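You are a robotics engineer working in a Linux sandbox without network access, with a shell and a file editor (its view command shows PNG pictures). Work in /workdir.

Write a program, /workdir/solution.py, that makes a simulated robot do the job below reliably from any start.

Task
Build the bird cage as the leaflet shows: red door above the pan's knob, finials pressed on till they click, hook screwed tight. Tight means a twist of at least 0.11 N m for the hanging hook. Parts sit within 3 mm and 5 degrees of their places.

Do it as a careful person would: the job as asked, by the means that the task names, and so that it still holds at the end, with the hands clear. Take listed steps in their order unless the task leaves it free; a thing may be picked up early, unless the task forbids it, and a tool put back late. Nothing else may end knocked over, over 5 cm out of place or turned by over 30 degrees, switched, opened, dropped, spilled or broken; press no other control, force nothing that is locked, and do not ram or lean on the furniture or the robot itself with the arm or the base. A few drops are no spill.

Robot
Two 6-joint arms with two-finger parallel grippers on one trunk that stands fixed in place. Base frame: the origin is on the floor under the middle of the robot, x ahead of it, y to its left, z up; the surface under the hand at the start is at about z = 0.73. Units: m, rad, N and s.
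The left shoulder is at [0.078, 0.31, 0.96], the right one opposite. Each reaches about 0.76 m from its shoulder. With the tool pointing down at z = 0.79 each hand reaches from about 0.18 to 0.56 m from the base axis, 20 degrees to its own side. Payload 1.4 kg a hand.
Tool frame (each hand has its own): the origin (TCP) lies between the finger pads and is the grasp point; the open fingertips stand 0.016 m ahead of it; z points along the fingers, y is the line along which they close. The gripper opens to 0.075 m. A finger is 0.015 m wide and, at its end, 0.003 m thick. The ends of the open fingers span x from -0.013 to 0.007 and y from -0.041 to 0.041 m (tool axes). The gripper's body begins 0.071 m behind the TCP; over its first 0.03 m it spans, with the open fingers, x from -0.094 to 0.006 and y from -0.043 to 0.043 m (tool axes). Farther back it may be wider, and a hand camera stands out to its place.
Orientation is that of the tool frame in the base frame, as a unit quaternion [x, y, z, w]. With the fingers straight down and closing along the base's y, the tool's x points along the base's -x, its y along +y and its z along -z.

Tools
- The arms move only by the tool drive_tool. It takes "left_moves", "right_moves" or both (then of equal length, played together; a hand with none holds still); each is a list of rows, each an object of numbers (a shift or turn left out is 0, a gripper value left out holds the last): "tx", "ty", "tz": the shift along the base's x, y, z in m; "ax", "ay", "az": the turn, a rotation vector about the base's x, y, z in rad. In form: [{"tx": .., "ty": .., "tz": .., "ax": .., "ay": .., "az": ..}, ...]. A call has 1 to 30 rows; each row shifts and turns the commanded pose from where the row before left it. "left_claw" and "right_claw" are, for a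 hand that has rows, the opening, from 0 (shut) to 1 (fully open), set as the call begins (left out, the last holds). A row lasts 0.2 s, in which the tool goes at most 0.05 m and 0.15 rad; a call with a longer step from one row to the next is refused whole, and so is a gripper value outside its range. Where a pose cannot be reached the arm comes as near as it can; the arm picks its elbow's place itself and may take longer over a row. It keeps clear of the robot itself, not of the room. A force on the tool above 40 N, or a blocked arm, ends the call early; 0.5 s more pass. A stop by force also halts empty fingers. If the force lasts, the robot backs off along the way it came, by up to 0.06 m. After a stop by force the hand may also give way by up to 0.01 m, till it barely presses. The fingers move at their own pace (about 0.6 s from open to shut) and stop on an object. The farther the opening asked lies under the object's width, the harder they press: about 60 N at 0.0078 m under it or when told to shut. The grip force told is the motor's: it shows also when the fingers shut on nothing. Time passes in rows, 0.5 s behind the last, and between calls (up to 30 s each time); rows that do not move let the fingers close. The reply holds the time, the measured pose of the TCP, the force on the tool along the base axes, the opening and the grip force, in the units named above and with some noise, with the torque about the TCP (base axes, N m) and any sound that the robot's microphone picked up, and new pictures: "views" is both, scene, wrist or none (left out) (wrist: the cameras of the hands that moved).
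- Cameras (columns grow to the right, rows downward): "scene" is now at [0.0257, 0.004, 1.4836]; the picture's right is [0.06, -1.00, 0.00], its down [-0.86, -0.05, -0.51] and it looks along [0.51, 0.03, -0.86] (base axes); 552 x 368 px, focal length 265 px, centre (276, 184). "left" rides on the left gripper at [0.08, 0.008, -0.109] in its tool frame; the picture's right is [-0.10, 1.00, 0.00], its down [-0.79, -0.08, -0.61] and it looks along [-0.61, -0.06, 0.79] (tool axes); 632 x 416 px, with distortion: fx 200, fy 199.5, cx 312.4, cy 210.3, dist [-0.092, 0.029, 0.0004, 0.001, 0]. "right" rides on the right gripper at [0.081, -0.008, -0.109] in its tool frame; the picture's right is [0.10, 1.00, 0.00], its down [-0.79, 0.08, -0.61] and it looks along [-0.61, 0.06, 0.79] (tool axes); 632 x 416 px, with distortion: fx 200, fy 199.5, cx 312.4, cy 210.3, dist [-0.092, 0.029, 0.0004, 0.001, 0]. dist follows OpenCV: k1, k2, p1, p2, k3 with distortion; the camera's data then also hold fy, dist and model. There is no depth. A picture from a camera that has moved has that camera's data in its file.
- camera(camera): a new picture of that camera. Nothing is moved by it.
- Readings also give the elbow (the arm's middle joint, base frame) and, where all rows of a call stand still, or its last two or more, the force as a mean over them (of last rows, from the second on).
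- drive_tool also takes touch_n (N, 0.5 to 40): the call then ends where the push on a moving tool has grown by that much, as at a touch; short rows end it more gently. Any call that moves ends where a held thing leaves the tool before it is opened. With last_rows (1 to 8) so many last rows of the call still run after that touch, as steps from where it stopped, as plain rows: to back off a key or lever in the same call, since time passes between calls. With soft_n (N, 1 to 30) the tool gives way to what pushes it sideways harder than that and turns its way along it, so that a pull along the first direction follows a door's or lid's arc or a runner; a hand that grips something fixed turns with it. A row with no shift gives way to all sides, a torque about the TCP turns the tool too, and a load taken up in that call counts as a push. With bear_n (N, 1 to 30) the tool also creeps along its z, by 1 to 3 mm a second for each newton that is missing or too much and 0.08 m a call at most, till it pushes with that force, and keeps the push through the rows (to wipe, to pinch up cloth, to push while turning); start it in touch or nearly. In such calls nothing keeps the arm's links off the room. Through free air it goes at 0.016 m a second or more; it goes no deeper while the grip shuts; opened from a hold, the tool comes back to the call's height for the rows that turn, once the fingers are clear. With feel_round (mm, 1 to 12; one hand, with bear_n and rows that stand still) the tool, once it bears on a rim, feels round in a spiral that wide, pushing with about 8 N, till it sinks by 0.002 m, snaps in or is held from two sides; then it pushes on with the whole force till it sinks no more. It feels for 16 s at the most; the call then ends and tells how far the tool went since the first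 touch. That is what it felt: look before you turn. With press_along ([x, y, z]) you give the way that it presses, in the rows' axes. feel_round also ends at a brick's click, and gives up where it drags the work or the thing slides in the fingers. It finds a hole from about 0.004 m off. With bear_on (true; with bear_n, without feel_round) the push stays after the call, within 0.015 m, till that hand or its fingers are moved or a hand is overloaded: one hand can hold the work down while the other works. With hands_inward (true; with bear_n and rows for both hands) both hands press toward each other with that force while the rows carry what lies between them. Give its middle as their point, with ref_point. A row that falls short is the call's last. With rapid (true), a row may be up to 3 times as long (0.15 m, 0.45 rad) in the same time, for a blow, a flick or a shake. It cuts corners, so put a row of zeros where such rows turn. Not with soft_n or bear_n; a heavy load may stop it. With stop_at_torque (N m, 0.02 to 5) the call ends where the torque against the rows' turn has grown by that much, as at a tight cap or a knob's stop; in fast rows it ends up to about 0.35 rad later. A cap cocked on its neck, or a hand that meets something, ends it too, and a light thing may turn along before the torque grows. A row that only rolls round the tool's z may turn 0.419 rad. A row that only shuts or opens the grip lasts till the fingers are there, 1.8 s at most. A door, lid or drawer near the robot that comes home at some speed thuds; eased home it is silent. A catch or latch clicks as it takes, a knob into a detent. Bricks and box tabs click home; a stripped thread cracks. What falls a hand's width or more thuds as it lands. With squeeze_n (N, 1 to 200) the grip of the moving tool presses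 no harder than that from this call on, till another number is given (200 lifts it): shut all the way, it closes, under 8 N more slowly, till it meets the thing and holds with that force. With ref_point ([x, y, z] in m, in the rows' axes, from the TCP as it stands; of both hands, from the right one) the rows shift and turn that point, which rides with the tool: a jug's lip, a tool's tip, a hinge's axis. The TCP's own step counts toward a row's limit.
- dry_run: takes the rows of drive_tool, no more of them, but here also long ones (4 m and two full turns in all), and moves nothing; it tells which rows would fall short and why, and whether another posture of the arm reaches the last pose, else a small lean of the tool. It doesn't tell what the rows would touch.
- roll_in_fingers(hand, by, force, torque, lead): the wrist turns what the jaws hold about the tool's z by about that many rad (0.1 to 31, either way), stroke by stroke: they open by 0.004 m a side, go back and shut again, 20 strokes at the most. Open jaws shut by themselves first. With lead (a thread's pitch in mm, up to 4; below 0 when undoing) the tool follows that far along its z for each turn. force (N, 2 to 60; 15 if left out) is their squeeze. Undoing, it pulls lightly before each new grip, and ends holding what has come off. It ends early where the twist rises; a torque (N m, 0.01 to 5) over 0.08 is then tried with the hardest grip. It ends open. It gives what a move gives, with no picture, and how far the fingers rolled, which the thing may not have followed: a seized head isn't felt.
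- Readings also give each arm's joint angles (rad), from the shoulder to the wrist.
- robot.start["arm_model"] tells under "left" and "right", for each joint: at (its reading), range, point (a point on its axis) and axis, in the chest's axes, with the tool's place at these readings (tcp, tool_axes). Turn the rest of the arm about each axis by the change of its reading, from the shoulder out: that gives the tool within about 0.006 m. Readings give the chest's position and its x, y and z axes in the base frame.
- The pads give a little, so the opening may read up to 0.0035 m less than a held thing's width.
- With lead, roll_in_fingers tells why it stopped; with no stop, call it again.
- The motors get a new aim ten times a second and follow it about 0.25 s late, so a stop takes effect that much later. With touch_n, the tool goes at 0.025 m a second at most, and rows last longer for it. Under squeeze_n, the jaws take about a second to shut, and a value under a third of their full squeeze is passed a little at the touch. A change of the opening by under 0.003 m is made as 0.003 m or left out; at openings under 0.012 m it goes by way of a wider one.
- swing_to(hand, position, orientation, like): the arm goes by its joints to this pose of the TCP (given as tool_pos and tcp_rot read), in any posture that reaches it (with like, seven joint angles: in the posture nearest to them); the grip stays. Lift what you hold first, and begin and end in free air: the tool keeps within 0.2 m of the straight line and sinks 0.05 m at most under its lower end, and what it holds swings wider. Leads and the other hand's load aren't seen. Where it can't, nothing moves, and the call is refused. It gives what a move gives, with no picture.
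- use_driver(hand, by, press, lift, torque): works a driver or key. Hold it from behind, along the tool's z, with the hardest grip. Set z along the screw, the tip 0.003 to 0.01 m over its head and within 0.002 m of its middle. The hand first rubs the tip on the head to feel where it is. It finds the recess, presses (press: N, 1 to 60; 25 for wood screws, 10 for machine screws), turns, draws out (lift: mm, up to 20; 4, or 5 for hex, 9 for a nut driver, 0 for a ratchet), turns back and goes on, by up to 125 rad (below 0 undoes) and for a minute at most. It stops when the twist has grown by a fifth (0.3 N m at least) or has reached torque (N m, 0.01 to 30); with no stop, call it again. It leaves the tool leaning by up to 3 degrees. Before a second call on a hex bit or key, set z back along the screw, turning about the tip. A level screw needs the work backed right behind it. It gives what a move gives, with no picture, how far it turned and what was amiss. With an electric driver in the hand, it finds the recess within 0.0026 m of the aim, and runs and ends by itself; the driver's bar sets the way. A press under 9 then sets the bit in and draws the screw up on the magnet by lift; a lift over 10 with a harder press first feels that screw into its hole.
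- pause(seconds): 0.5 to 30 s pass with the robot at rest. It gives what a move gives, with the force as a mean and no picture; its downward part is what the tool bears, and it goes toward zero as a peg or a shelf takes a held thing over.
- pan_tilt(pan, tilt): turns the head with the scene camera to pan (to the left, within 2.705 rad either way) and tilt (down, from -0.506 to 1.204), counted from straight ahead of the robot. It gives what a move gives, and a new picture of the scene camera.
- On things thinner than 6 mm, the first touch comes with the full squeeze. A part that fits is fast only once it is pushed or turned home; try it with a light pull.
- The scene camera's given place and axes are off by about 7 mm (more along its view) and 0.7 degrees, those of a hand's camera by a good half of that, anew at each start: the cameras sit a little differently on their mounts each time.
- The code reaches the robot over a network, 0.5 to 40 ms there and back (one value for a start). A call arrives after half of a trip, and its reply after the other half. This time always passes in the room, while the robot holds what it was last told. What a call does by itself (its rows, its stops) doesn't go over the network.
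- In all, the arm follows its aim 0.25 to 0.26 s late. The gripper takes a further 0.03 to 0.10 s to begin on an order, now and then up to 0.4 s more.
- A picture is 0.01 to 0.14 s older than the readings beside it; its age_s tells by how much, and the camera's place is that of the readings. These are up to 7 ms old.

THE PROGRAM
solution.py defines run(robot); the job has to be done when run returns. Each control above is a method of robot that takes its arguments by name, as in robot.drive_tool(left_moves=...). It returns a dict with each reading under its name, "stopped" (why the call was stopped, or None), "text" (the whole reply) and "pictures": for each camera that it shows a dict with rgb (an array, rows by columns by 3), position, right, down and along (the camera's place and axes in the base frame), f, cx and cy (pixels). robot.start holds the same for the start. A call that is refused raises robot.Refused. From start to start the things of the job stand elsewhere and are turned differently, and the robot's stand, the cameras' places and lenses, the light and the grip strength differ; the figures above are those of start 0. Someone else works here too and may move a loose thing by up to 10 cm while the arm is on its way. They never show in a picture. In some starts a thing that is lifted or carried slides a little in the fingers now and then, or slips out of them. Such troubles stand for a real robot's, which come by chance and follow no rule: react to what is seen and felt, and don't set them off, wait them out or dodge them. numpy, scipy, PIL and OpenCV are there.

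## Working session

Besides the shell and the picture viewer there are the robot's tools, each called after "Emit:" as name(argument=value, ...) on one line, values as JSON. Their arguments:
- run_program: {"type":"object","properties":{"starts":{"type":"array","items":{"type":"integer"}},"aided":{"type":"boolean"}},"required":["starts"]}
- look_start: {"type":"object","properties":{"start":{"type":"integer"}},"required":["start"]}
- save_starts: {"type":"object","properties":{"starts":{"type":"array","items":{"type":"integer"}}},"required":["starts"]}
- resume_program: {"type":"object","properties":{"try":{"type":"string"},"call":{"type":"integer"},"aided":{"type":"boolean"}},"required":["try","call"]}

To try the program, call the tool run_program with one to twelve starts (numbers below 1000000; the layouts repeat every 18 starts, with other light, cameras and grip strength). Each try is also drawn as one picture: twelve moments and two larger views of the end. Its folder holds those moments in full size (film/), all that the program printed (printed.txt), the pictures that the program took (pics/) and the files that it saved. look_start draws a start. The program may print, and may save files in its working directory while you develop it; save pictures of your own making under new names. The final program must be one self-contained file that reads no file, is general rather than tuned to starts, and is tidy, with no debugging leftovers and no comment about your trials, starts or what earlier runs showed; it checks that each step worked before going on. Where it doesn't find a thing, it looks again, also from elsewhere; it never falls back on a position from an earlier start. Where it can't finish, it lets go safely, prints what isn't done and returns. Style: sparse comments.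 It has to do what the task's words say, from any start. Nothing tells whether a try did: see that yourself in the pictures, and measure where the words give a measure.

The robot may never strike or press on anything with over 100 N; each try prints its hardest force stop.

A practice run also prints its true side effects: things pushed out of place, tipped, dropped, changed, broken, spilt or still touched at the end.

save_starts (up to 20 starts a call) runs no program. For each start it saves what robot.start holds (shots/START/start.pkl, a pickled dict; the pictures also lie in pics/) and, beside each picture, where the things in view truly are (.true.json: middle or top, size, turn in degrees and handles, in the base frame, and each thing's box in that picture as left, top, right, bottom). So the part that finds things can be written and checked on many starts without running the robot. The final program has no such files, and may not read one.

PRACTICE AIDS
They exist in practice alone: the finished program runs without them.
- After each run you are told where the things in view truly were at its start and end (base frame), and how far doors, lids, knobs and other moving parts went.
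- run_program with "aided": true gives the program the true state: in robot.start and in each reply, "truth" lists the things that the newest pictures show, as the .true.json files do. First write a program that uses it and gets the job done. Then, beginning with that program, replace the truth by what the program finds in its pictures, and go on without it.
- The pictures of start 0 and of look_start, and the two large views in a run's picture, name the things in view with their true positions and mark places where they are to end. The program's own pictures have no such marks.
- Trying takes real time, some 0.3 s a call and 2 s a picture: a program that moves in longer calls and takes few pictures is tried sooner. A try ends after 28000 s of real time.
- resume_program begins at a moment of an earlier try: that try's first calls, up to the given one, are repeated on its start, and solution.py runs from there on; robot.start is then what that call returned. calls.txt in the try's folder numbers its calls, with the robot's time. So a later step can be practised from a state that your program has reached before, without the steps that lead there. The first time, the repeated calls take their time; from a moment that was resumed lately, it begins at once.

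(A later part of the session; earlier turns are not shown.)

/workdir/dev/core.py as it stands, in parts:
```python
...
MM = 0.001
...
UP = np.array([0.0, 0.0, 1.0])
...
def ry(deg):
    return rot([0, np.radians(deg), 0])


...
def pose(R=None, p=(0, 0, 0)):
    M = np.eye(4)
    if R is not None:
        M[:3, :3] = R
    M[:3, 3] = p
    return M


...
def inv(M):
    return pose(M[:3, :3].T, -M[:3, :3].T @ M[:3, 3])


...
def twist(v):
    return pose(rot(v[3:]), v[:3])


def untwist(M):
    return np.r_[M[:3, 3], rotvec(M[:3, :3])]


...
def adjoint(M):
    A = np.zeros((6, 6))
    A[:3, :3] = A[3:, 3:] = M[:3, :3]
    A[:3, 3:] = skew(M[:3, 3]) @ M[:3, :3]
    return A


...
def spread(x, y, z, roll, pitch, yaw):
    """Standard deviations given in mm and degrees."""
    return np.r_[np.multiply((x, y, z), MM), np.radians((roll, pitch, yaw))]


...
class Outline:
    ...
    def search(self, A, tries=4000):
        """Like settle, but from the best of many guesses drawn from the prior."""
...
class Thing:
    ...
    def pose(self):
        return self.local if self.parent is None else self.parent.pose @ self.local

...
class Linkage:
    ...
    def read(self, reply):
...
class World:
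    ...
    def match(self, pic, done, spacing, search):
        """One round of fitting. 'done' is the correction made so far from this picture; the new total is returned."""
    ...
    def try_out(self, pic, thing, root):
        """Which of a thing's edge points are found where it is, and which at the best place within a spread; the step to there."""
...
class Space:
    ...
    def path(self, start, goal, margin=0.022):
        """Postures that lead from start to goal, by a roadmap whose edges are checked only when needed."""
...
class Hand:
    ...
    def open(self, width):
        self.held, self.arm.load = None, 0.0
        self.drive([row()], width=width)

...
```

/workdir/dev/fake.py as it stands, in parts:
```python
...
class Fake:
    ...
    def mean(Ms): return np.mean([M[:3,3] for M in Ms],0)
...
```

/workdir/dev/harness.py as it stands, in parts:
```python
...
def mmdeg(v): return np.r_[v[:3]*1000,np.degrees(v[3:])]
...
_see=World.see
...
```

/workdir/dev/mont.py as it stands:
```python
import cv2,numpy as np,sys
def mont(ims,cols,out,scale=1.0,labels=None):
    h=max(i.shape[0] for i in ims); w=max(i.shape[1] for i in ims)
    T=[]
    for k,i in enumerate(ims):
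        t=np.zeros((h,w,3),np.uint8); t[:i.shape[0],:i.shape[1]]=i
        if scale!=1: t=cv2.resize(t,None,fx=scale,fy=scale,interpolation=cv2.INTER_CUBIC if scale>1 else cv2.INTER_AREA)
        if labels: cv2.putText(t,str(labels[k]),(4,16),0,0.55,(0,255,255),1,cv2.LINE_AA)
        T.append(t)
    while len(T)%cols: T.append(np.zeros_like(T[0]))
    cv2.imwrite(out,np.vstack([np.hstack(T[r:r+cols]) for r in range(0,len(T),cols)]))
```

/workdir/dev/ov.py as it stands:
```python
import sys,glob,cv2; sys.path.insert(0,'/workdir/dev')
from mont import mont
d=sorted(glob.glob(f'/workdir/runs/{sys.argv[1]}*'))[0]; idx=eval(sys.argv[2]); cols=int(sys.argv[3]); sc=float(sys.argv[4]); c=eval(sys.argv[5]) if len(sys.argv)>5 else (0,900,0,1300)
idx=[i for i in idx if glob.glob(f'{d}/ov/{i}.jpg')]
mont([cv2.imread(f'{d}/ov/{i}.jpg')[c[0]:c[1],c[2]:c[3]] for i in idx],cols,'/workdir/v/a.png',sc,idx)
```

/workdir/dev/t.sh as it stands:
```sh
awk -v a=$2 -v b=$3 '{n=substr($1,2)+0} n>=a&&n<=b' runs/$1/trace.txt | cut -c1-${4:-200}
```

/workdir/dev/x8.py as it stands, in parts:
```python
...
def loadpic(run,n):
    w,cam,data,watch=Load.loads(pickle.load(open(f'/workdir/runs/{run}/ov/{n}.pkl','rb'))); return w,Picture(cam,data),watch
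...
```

```bash
cd /workdir; cat > dev/slides.py <<'E'
import re,glob,sys,numpy as np
for f in sorted(glob.glob(f'/workdir/runs/{sys.argv[1]}*/trace.txt')):
    L=open(f).read().split('\n'); held=False; out=[]; w0=None
    for l in L:
        m=re.search(r' t ([\d.]+) .* w ([\d.]+)',l)
        if "_claw': 0.0" in l and 'squeeze' in l: held=True; t0=float(m[1]); w0=float(m[2]); side=l.split()[2]
        elif '_claw' in l or 'TROUBLE' in l: held=False
        if m: t=float(m[1])
        if m and held and l.split()[2]==side and abs(float(m[2])-w0)>0.35: out.append(f"{l.split()[0]} +{t-t0:.1f}s width {w0}->{m[2]}"); w0=float(m[2])
        if ' see ' in l:
            for m in re.finditer(r'([a-z][a-z ]+):(\d\.\d\d)/(\d+) \[([^\]]*)\]',l):
                v=np.array(m[4].split(),float); name=m[1].strip()
                if held and name not in('base',) and (np.abs(v[:3]).max()>3 or np.abs(v[3:5]).max()>3): out.append(f"{l.split()[0]} +{t-t0:.1f}s {name}:{m[2]}/{m[3]} {np.round(v).astype(int).tolist()}")
    print(f.split('/')[-2],len(out),*out[:int(sys.argv[2])],sep=' | ')
E
python3 dev/slides.py "02[23]" 9; bash dev/t.sh 023_start44 378 425 190
```

```text
022_start18 | 0
022_start19 | 1 | [134] +17.5s width 34.6->34.2
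022_start20 | 1 | [101] +1.8s width 32.5->25.5
022_start21 | 3 | [260] +1.7s width 5.0->0.0 | [449] +8.0s width 27.0->0.0 | [531] +4.5s width 16.3->0.0
023_start36 | 4 | [286] +1.9s width 5.0->4.6 | [287] +1.9s short panel:0.60/83 [-11, -4, -4, -1, 4, -2] | [288] +9.5s width 4.6->0.0 | [347] +1.9s short panel:0.35/110 [4, 4, -1, 1, -1, 0]
023_start37 | 1 | [78] +1.7s width 32.4->25.6
023_start38 | 1 | [22] +1.5s width 32.3->25.3
023_start39 | 0
023_start40 | 0
023_start41 | 3 | [245] +2.0s width 5.3->4.9 | [394] +2.0s width 5.3->4.9 | [496] +1.7s width 16.4->16.8
023_start42 | 4 | [61] +6.4s width 32.4->32.8 | [430] +11.1s door panel:0.76/135 [-6, 0, -3, 0, 2, 0] | [433] +13.4s door panel:0.72/148 [-5, 1, -2, 0, 2, 0] | [439] +20.3s door panel:0.80/203 [-21, 1, -4, 0, 9, 0]
023_start43 | 0
023_start44 | 1 | [82] +1.6s width 38.6->0.0
023_start45 | 0
023_start46 | 1 | [143] +6.5s width 35.2->34.6
023_start47 | 0
[378] see left inn 0.5 0.12 base:0.00/0 [ 0. -0. -0.  0.  0.  0.] plain panel:0.76/86 [ 0. -0. -0. -0. -0. -0.]
[379] see right inn 0.1 0.03 base:0.99/13 [-0. -0. -0.  0. -0.  0.] plain panel:0.87/281 [-0.1  0.1  0.   0.  -0.   0. ]
[379]    hover [-1. -1.] [ 1.  -0.7  3.6] [ 9.3 -1.1 -0.2] [ 0.9 -0.9 -0.3]
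[380] drive_tool l 4  t 585.0 F [0.4, -0.2, -0.3] w 5.0
[380]    dip [ 1.8 -2.  -4.3] [ 9.6 -0.7  0. ] [ 0.4 -0.2 -0.3]
[381] drive_tool l 2  t 586.0 F [1.5, 0.2, 0.5] w 5.0
[381]    slid [ 4.   1.3 -6.8] [ 8.8 -0.5  0.1] [1.5 0.2 0.5]
[382] drive_tool l 10  t 588.5 F [-1.6, 0.9, -1.5] w 5.0
[382]    up [  5.    1.1 -13.9] [-0.8  1.1  0.2] [-1.6  0.9 -1.5]
[383] drive_tool l 2  t 589.4 F [-0.6, 0.3, -0.7] w 5.0
[384] see left inn 1.3 0.19 base:0.00/0 [-0. -0. -0.  0.  0.  0.] plain panel:0.81/78 [-0.  -0.1 -0.  -0.   0.   0. ]
[385] see right inn 0.4 0.05 base:0.99/12 [ 0. -0.  0.  0.  0. -0.] plain panel:0.89/294 [ 0.1  0.  -0.   0.   0.1  0. ]
[385]    seen [  3.9   1.2 -12.2] [-0.9  1.1  0.1] [-0.6  0.3 -0.7]
[386] drive_tool l 28 {'touch_n': 5} t 596.3 F [0.5, -0.4, 2.5] w 5.0
[387] see left inn 2.0 0.27 base:0.93/23 [-0.  -0.1 -0.   0.  -0.   0. ] plain panel:0.00/0 [-0.1 -0.  -0.1 -0.  -0.  -0. ]
[388] see right inn 0.1 0.02 base:0.64/3 [ 0.  0.  0. -0.  0. -0.] plain panel:0.81/217 [-0.1 -0.   0.1 -0.  -0.1  0. ]
[388] down [ 0.7  0.4  6.4  0.3 -0.3 -0.5]
[389] drive_tool l 2 {'touch_n': 5} t 597.9 F [-0.6, -0.3, 3.3] w 5.0
[390] see left inn 0.3 0.04 base:0.84/22 [-0. -0.  0.  0. -0.  0.] plain panel:0.00/0 [-0. -0. -0. -0. -0. -0.]
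[391] see right inn 0.0 0.01 base:0.65/2 [ 0.  0.  0. -0.  0. -0.] plain panel:0.82/226 [-0.1 -0.   0.  -0.  -0.   0. ]
[391] down [ 1.7  0.3  6.9  0.3 -0.7 -0.6]
[392] drive_tool l 30  t 605.2 F [-1.7, 1.0, -1.3] w 5.0
[393] drive_tool l 1  t 605.9 F [-0.8, -0.5, -0.8] w 5.0
[394] drive_tool l 4  t 607.2 F [0.4, -0.5, -0.2] w 5.0
[395] see left inn 1.1 0.22 base:0.11/1 [-0. -0. -0.  0.  0. -0.] plain panel:0.74/83 [ 0. -0. -0. -0. -0. -0.]
[396] see right inn 0.0 0.01 base:1.00/12 [ 0.  0.  0. -0. -0. -0.] plain panel:0.87/284 [ 0.  0. -0.  0.  0.  0.]
[396]    hover [ 1. -1.] [-3.5 -2.2  3. ] [9.6 1.3 0.1] [ 0.4 -0.5 -0.2]
[397] drive_tool l 4  t 609.1 F [1.4, 0.1, 0.0] w 5.0
[397]    dip [-3.6 -0.7 -4. ] [10.   1.5  0.1] [1.4 0.1 0. ]
[398] drive_tool l 2  t 610.0 F [1.4, -0.5, 0.5] w 5.0
[398]    slid [-1.   4.5 -4.9] [ 9.3  1.5 -0.1] [ 1.4 -0.5  0.5]
[399] drive_tool l 10  t 612.6 F [-1.6, 0.2, -1.4] w 5.0
[399]    up [ -5.1   1.4 -18.3] [-0.7  1.2  0.4] [-1.6  0.2 -1.4]
[400] drive_tool l 2  t 613.5 F [-0.9, 0.0, -0.8] w 5.0
[401] see left inn 1.2 0.20 base:0.00/0 [-0. -0. -0.  0.  0.  0.] plain panel:0.83/81 [ 0. -0. -0. -0.  0.  0.]
[402] see right inn 0.2 0.01 base:0.99/12 [ 0. -0.  0.  0.  0. -0.] plain panel:0.88/280 [ 0.1  0.  -0.   0.   0.   0. ]
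[402]    seen [ -3.7   1.  -15.4] [-0.5  1.   0.3] [-0.9  0.  -0.8]
[403] drive_tool l 28 {'touch_n': 5} t 620.3 F [0.4, -0.5, 3.8] w 5.0
[404] see left inn 1.3 0.18 base:0.84/24 [-0. -0. -0.  0. -0.  0.] plain panel:0.00/0 [-0. -0. -0. -0.  0. -0.]
[405] see right inn 0.1 0.01 base:0.73/3 [ 0.  0.  0.  0.  0. -0.] plain panel:0.80/222 [-0.1 -0.   0.  -0.  -0.   0. ]
[405] down [ 1.6  0.5  6.6  0.6 -0.5 -0.4]
[406] drive_tool l 2 {'touch_n': 5} t 622.0 F [-0.1, 0.3, 3.3] w 5.0
[407] see left inn 0.2 0.03 base:0.84/24 [ 0. -0. -0.  0. -0.  0.] plain panel:0.00/0 [-0. -0. -0. -0.  0. -0.]
[408] see right inn 0.1 0.00 base:0.67/3 [ 0.  0. -0. -0.  0. -0.] plain panel:0.85/226 [-0.1 -0.   0.  -0.  -0.   0. ]
[408] down [ 1.9  0.6  6.7  0.4 -0.6 -0.2]
[409] drive_tool l 30  t 629.2 F [-1.5, 0.1, -1.0] w 5.0
[410] drive_tool l 1  t 629.9 F [-0.9, -0.6, -0.6] w 5.0
[411] drive_tool l 4  t 631.2 F [-1.8, -0.8, -0.9] w 5.0
[412] see left inn 0.2 0.02 base:0.00/0 [-0. -0. -0.  0. -0.  0.] plain panel:0.79/84 [ 0. -0. -0. -0. -0. -0.]
[413] see right inn 0.1 0.01 base:0.97/14 [-0. -0.  0. -0. -0.  0.] plain panel:0.90/246 [ 0.1 -0.   0.   0.  -0.  -0. ]
[413]    hover [-1.  1.] [ 0.1 -0.2  5. ] [-9.2 -1.1  0.1] [-1.8 -0.8 -0.9]
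[414] drive_tool l 5  t 633.2 F [1.3, 0.1, 0.7] w 5.0
[414]    dip [ 1.4 -1.8 -5.2] [-10.4  -0.9   0.3] [1.3 0.1 0.7]
[415] drive_tool l 2  t 634.2 F [-1.7, -0.1, -0.5] w 5.0
[415]    slid [ 3.5  5.6 -5.2] [-9.3 -0.7  0.3] [-1.7 -0.1 -0.5]
[416] drive_tool l 10  t 636.7 F [0.9, -1.1, 0.2] w 5.0
[416]    up [  3.3   1.9 -16.7] [-0.4  0.6  0.2] [ 0.9 -1.1  0.2]
[417] drive_tool l 2  t 637.6 F [1.3, 0.7, -0.5] w 5.0
[418] see left inn 0.7 0.14 base:0.00/0 [-0. -0. -0.  0.  0.  0.] plain panel:0.78/81 [ 0. -0. -0. -0. -0. -0.]
[419] see right inn 0.0 0.00 base:0.97/14 [ 0. -0. -0. -0.  0. -0.] plain panel:0.89/286 [-0.  0. -0.  0.  0.  0.]
[419]    seen [  3.4   0.1 -15.5] [-0.7  0.7  0.3] [ 1.3  0.7 -0.5]
[420] drive_tool l 28 {'touch_n': 5} t 644.6 F [-0.2, 0.4, 1.2] w 5.0 stopped in row 28 (left hand): the force on the tool changed by as much as was asked; the commanded pose now lies on the
[421] see left inn 1.1 0.18 base:0.85/24 [ 0. -0. -0.  0. -0.  0.] plain panel:0.00/0 [-0.  0. -0.  0.  0. -0.]
[422] see right inn 0.0 0.01 base:0.67/3 [ 0.  0. -0. -0.  0. -0.] plain panel:0.81/227 [-0. -0. -0. -0. -0.  0.]
[422] down [ 1.7  0.6  6.6  0.3 -0.5 -0.2]
[423] drive_tool l 3 {'touch_n': 5} t 646.6 F [-0.3, -1.0, 0.4] w 5.0 stopped in row 3 (left hand): the force on the tool changed by as much as was asked; the commanded pose now lies on the 
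[424] see left inn 0.4 0.05 base:0.84/22 [ 0. -0.  0.  0. -0.  0.] plain panel:0.00/0 [ 0. -0. -0. -0.  0. -0.]
[425] see right inn 0.1 0.01 base:0.68/3 [ 0.  0. -0. -0.  0. -0.] plain panel:0.82/225 [-0.1  0.   0.  -0.  -0.   0. ]
[425] down [ 2.   0.3  6.6  0.2 -0.5 -0.2]
```

```bash
cd /workdir; grep "^\[3[67].\] fit" runs/023_start44/trace.txt; python3 dev/ov.py 023_start44 "[384,385,390,391]" 2 0.75
```

```text
[364] fit plain panel left -0.2 tilt 65 [-40.   0. 132.] 0.0
```

View /workdir/v/a.png

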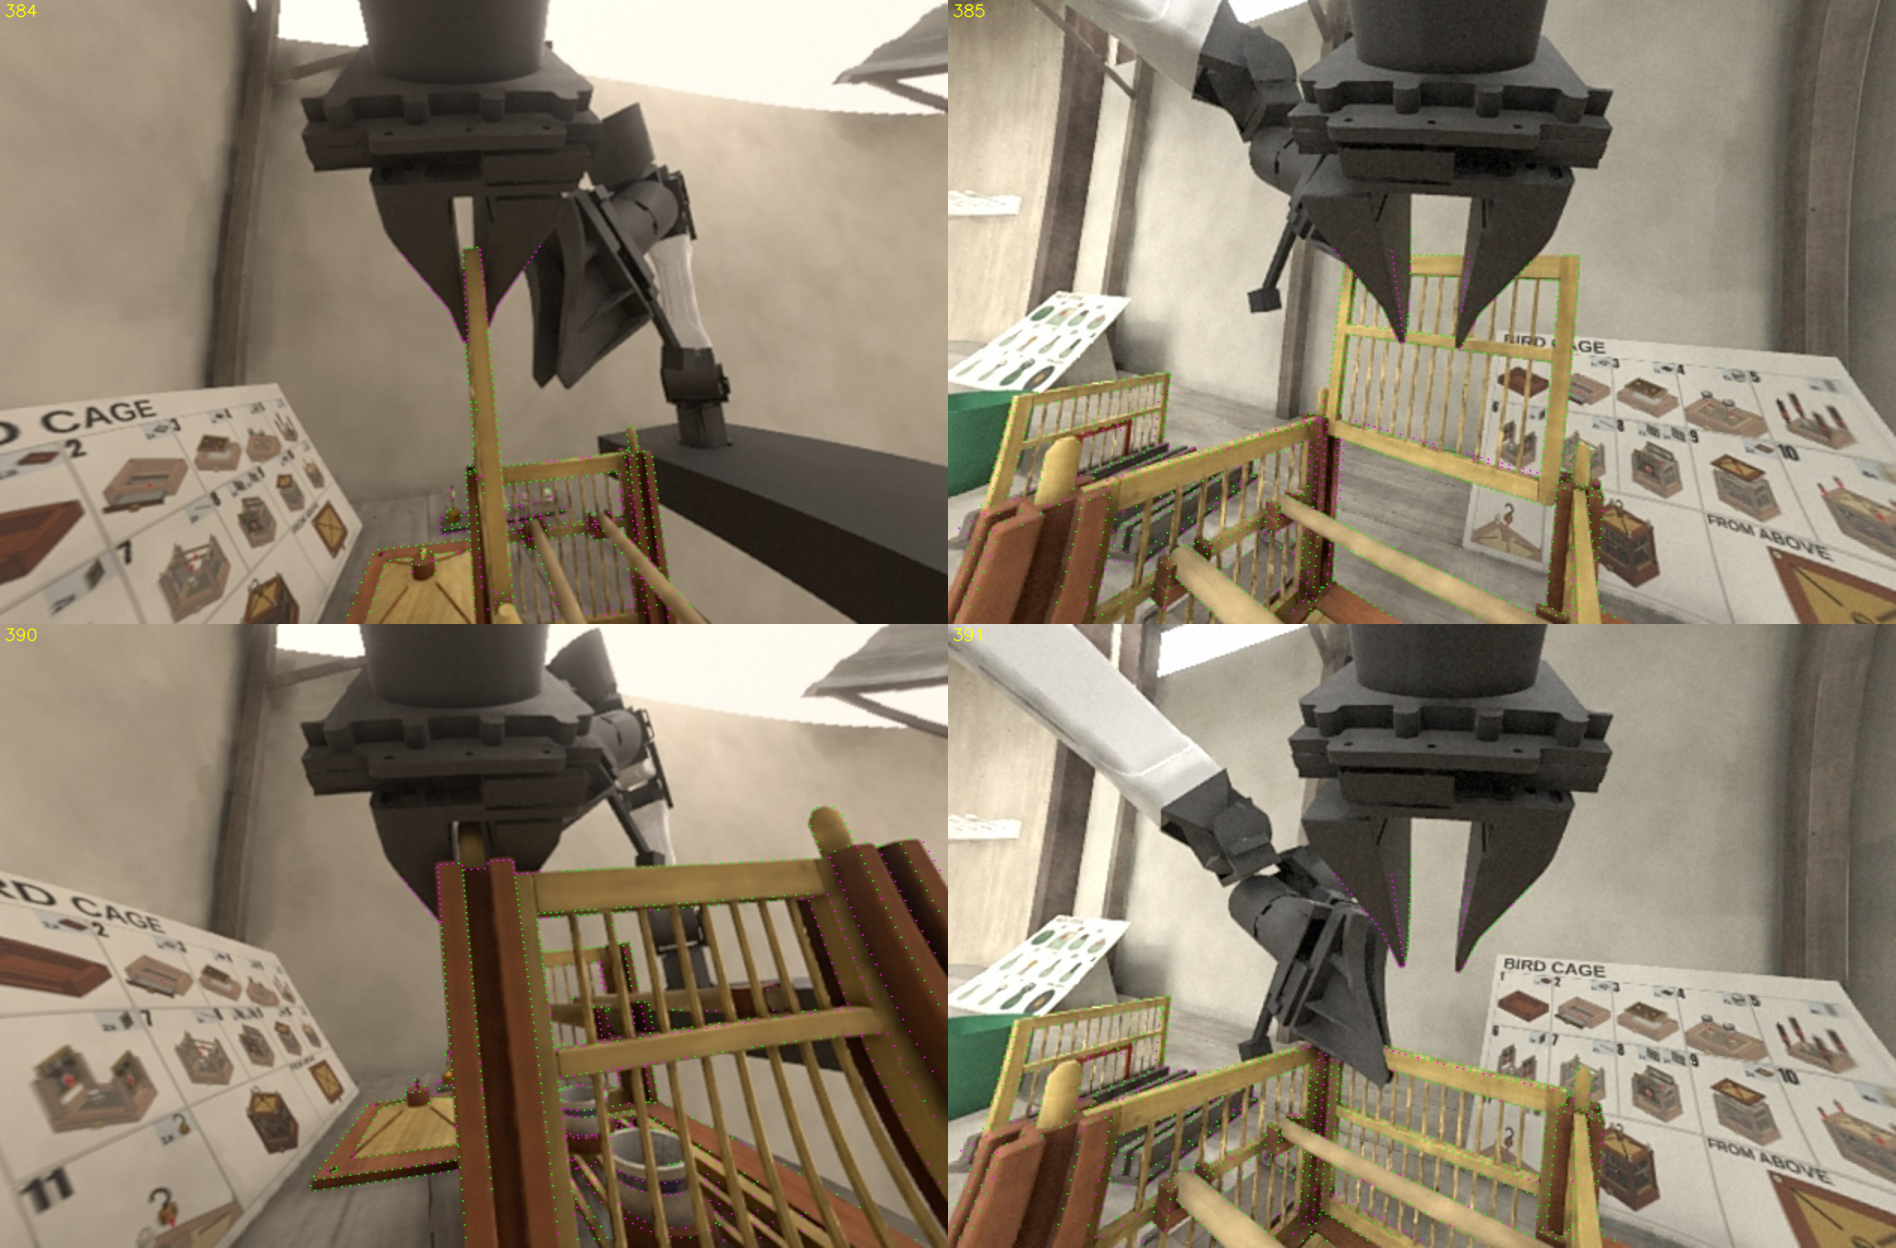

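```bash
cd /workdir; cat > /tmp/p.py <<'E'
import sys; sys.path.insert(0,'/workdir/dev')
from x8 import *
import harness
def wide(run,n):
    w,pic,watch=loadpic(run,n); t=[t for t in w.things if t.in_hand][0]
    harness._see(w,pic,[]) if 0 else None
    L=t.local.copy(); w.match(pic,np.zeros(len(w.cov)),6,True); t.local=L; found=[]
    g=inv(t.pose)[:3,:3]@UP; C=pose(None,inv(L)[:3,3]); t0=time.time()
    for d,a in product(range(-6,37,6),range(-24,25,6)):
        t.local=L@C@pose(ry(a),-g*d*MM)@inv(C)
        s,m,step=w.try_out(pic,t,adjoint(C)*spread(2,1,2,1,2,1))
        X=inv(C)@inv(L)@t.local@twist(step)@C
        found.append(((m-.5).sum(),m.mean(),len(m),mmdeg(untwist(X))))
    print(run,n,t.kind.name,pic.camera,'%.1fs'%(time.time()-t0))
    for f in sorted(found,key=lambda f:-f[0])[:5]: print('   %.0f %.2f %d'%f[:3],f[3])
for r,n in (('023_start46',274),('023_start46',276),('023_start46',278),('023_start46',290),('023_start36',287),('023_start42',425),('023_start42',427),('023_start42',428),('023_start42',430),('023_start41',246)):
    try: wide(r,n)
    except Exception as e: print(r,n,e)
E
python3 /tmp/p.py; bash dev/t.sh 023_start42 419 441 170
```

```text
023_start46 274 short panel left 1.3s
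   29 0.88 76 [ -1.3  -0.3 -13.7  -0.2   6.8  -0.3]
   27 0.85 78 [ -0.5  -0.3 -11.6   0.1  12.1  -0.5]
   25 0.82 79 [ -0.1  -0.4 -16.8  -0.2   5.2  -0. ]
   24 0.80 80 [  1.   -0.4 -10.8   0.4  17.6  -0.7]
   23 0.79 81 [ -0.4  -0.4 -18.7  -0.3   2.9  -0. ]
023_start46 276 short panel left 1.1s
   29 0.86 79 [ -1.5  -0.  -14.1   0.3   6.7   0.2]
   26 0.83 79 [  0.5  -0.  -10.8   0.8  17.6  -0.1]
   25 0.83 76 [ -0.8  -0.  -12.    0.5  11.8   0.1]
   23 0.79 81 [ -0.4  -0.1 -17.    0.3   5.2   0.4]
   23 0.80 77 [-0.1 -0.1 -6.8  0.5 11.4 -0.1]
023_start46 278 short panel right 1.5s
   22 0.66 136 [ 0.7  0.1 -8.8  0.2  6.9  0.4]
   21 0.67 129 [ -0.8  -0.1 -10.8   0.1   6.1   0.5]
   14 0.60 135 [ -0.3  -0.  -12.3   0.1   2.4   0.6]
   13 0.60 135 [ 0.5 -0.1 -6.7  0.3 10.5  0.3]
   13 0.60 130 [ -1.   -0.4 -10.1   0.4   9.3   0.4]
023_start46 290 short panel left 1.5s
   50 0.87 137 [ -1.1   0.8 -21.7   0.9   2.5  -0.7]
   49 0.84 143 [ -1.    0.8 -21.2   0.9   2.3  -0.7]
   43 0.81 142 [ -0.5   0.8 -21.2   1.    3.1  -0.8]
   40 0.75 160 [ -0.3   0.6 -22.3   0.9   3.   -0.9]
   37 0.74 154 [ -1.4   0.6 -22.8   0.8   2.4  -0.9]
023_start36 287 short panel left 1.3s
   23 0.82 74 [ -0.4  -0.8 -23.5   0.1  11.8   0.4]
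   20 0.73 88 [ 0.6 -0.6 -5.6  0.7 22.6 -0.6]
   20 0.76 75 [ -0.7  -0.6 -18.8   0.1  13.5   0.2]
   17 0.74 74 [ -0.4  -1.  -28.2   0.3  12.8   0.4]
   17 0.70 86 [ -1.2  -1.1 -30.1  -0.1   7.8   0.6]
023_start42 425 [Errno 2] No such file or directory: '/workdir/runs/023_start42/ov/425.pkl'
023_start42 427 [Errno 2] No such file or directory: '/workdir/runs/023_start42/ov/427.pkl'
023_start42 428 door panel left 1.2s
   23 0.87 62 [ 0.9 -0.3 -3.9  0.4  6.7 -0.1]
   22 0.84 65 [-0.3 -0.2 -1.   0.2  4.6 -0.1]
   19 0.78 68 [ 0.3 -0.   0.1  0.8 11.2 -0.1]
   19 0.90 47 [  0.2  -0.1 -11.6   1.5  17.6  -0.2]
   18 0.82 57 [-0.2 -0.   0.5 -0.2  1.7  0. ]
023_start42 430 door panel right 1.6s
   24 0.70 123 [-1.1  0.1 -3.2 -0.1  1.5 -0.1]
   23 0.69 117 [-0.1 -0.1 -1.5 -0.3  1.9 -0.2]
   22 0.69 116 [ 1.1  0.  -1.9  0.3  3.7  0.3]
   17 0.64 120 [ 0.4  0.3 -3.6  0.6  3.2  0.3]
   6 0.55 113 [-0.6 -0.   4.3 -0.   1.8  0.1]
023_start41 246 short panel left 1.2s
   31 0.91 75 [ 0.1 -0.   0.1 -0.3 -0.1 -0.4]
   28 0.84 82 [ 1.  -0.1  1.3 -0.   4.3 -0.5]
   24 0.80 80 [-0.5 -0.   4.3 -0.   5.8 -0.7]
   23 0.80 75 [-0.9 -0.  -1.5 -0.5 -4.9 -0.3]
   22 0.79 78 [ 0.3  0.   5.8  0.2 11.5 -0.8]
[419] drive_tool l 19 {'left_claw': 0.32} t 630.8 F [0.1, -0.1, 0.4] w 24.0
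[420] see left inn 1.1 0.29 rack:0.82/575 [-0.1  0.1 -0.  -0.  -0.   0. ] door panel:0.84/74 [-0.  0.  0.  0. -0. -0.]
[420] expect door panel 74 0.84
[421] drive_tool l 4  t 632.5 F [0.4, -0.2, -0.4] w 24.0
[422] see left inn 0.3 0.06 door panel:0.86/69 [ 0.  0.  0.  0. -0. -0.]
[423] drive_tool l 6  t 634.5 F [-0.5, 0.3, 0.2] w 24.0
[424] drive_tool l 1 {'squeeze_n': 200, 'left_claw': 0.0} t 635.5 F [0.5, 0.0, 1.8] w 5.0
[425] drive_tool l 7  t 637.4 F [0.0, -0.3, -0.8] w 5.0
[426] see left inn 0.5 0.12 door panel:0.77/74 [-0.1 -0.4 -0.1 -0.2  0.1 -0. ]
[427] drive_tool l 22  t 643.1 F [-0.3, 0.0, -0.1] w 5.0
[428] see left inn 0.8 0.19 base:0.89/3 [-0. -0. -0.  0. -0.  0.] door panel:0.76/71 [-0.2 -0.3  0.  -0.1  0.1  0. ]
[429] drive_tool r 12  t 646.6 F [-0.4, -0.5, 0.2] w 24.0
[430] see right inn 0.5 0.20 door panel:0.76/135 [-6.2 -0.  -3.  -0.   2.3  0.2] base:0.85/88 [ 0.1 -0.  -0.   0.  -0.  -0. ]
[430] == checkpoint hover real 881
[431] drive_tool l 6  t 648.9 F [-0.5, 1.2, 3.9] w 5.0
[432] see left inn 0.3 0.10 base:0.80/14 [ 0.  0.  0. -0. -0.  0.] door panel:0.57/68 [ 0.1 -0.3  0.1 -0.2  0.  -0.1]
[433] see right inn 0.2 0.03 base:0.85/88 [ 0. -0.  0.  0.  0. -0.] door panel:0.72/148 [-4.6  1.4 -1.8  0.5  1.7  0.3]
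[433]    hover [-1. -1.] [ 2.9 -4.3 20.6] [12.  -0.7  0.6] [-0.5  1.2  3.9]
[434] drive_tool l 6  t 651.4 F [-1.3, -0.4, 6.0] w 5.0
[434]    dip [-15.7 -10.1  12.8] [12.4 -4.3 -0.7] [-1.3 -0.4  6. ]
[435] drive_tool l 2  t 652.3 F [-0.1, -0.2, 5.4] w 5.0
[435]    slid [-14.2  -7.9  12. ] [12.  -4.  -0.7] [-0.1 -0.2  5.4]
[436] drive_tool l 10  t 654.9 F [-0.3, -1.0, 2.1] w 5.0
[436]    up [-6.4 -4.5 -7.4] [ 0.5 -0.9 -0.9] [-0.3 -1.   2.1]
[437] drive_tool l 2  t 655.8 F [0.9, -0.3, 0.4] w 5.0
[438] see left inn 0.8 0.21 base:0.14/6 [ 0.  0. -0.  0. -0. -0.] door panel:0.75/65 [ 0.3 -1.4  0.6 -0.8 -0.1  0.3]
[439] see right inn 0.1 0.02 base:0.85/89 [ 0. -0. -0. -0.  0. -0.] door panel:0.80/203 [-21.    0.9  -4.4   0.2   9.1  -0.4]
[439]    seen [12.6 -4.1  2.1] [-0.2  8.1 -1.3] [ 0.9 -0.3  0.4]
[440] drive_tool l 5  t 658.3 F [0.8, -0.5, 1.0] w 5.0
[441] drive_tool l 4  t 659.7 F [-1.4, -0.5, -0.9] w 5.0
```

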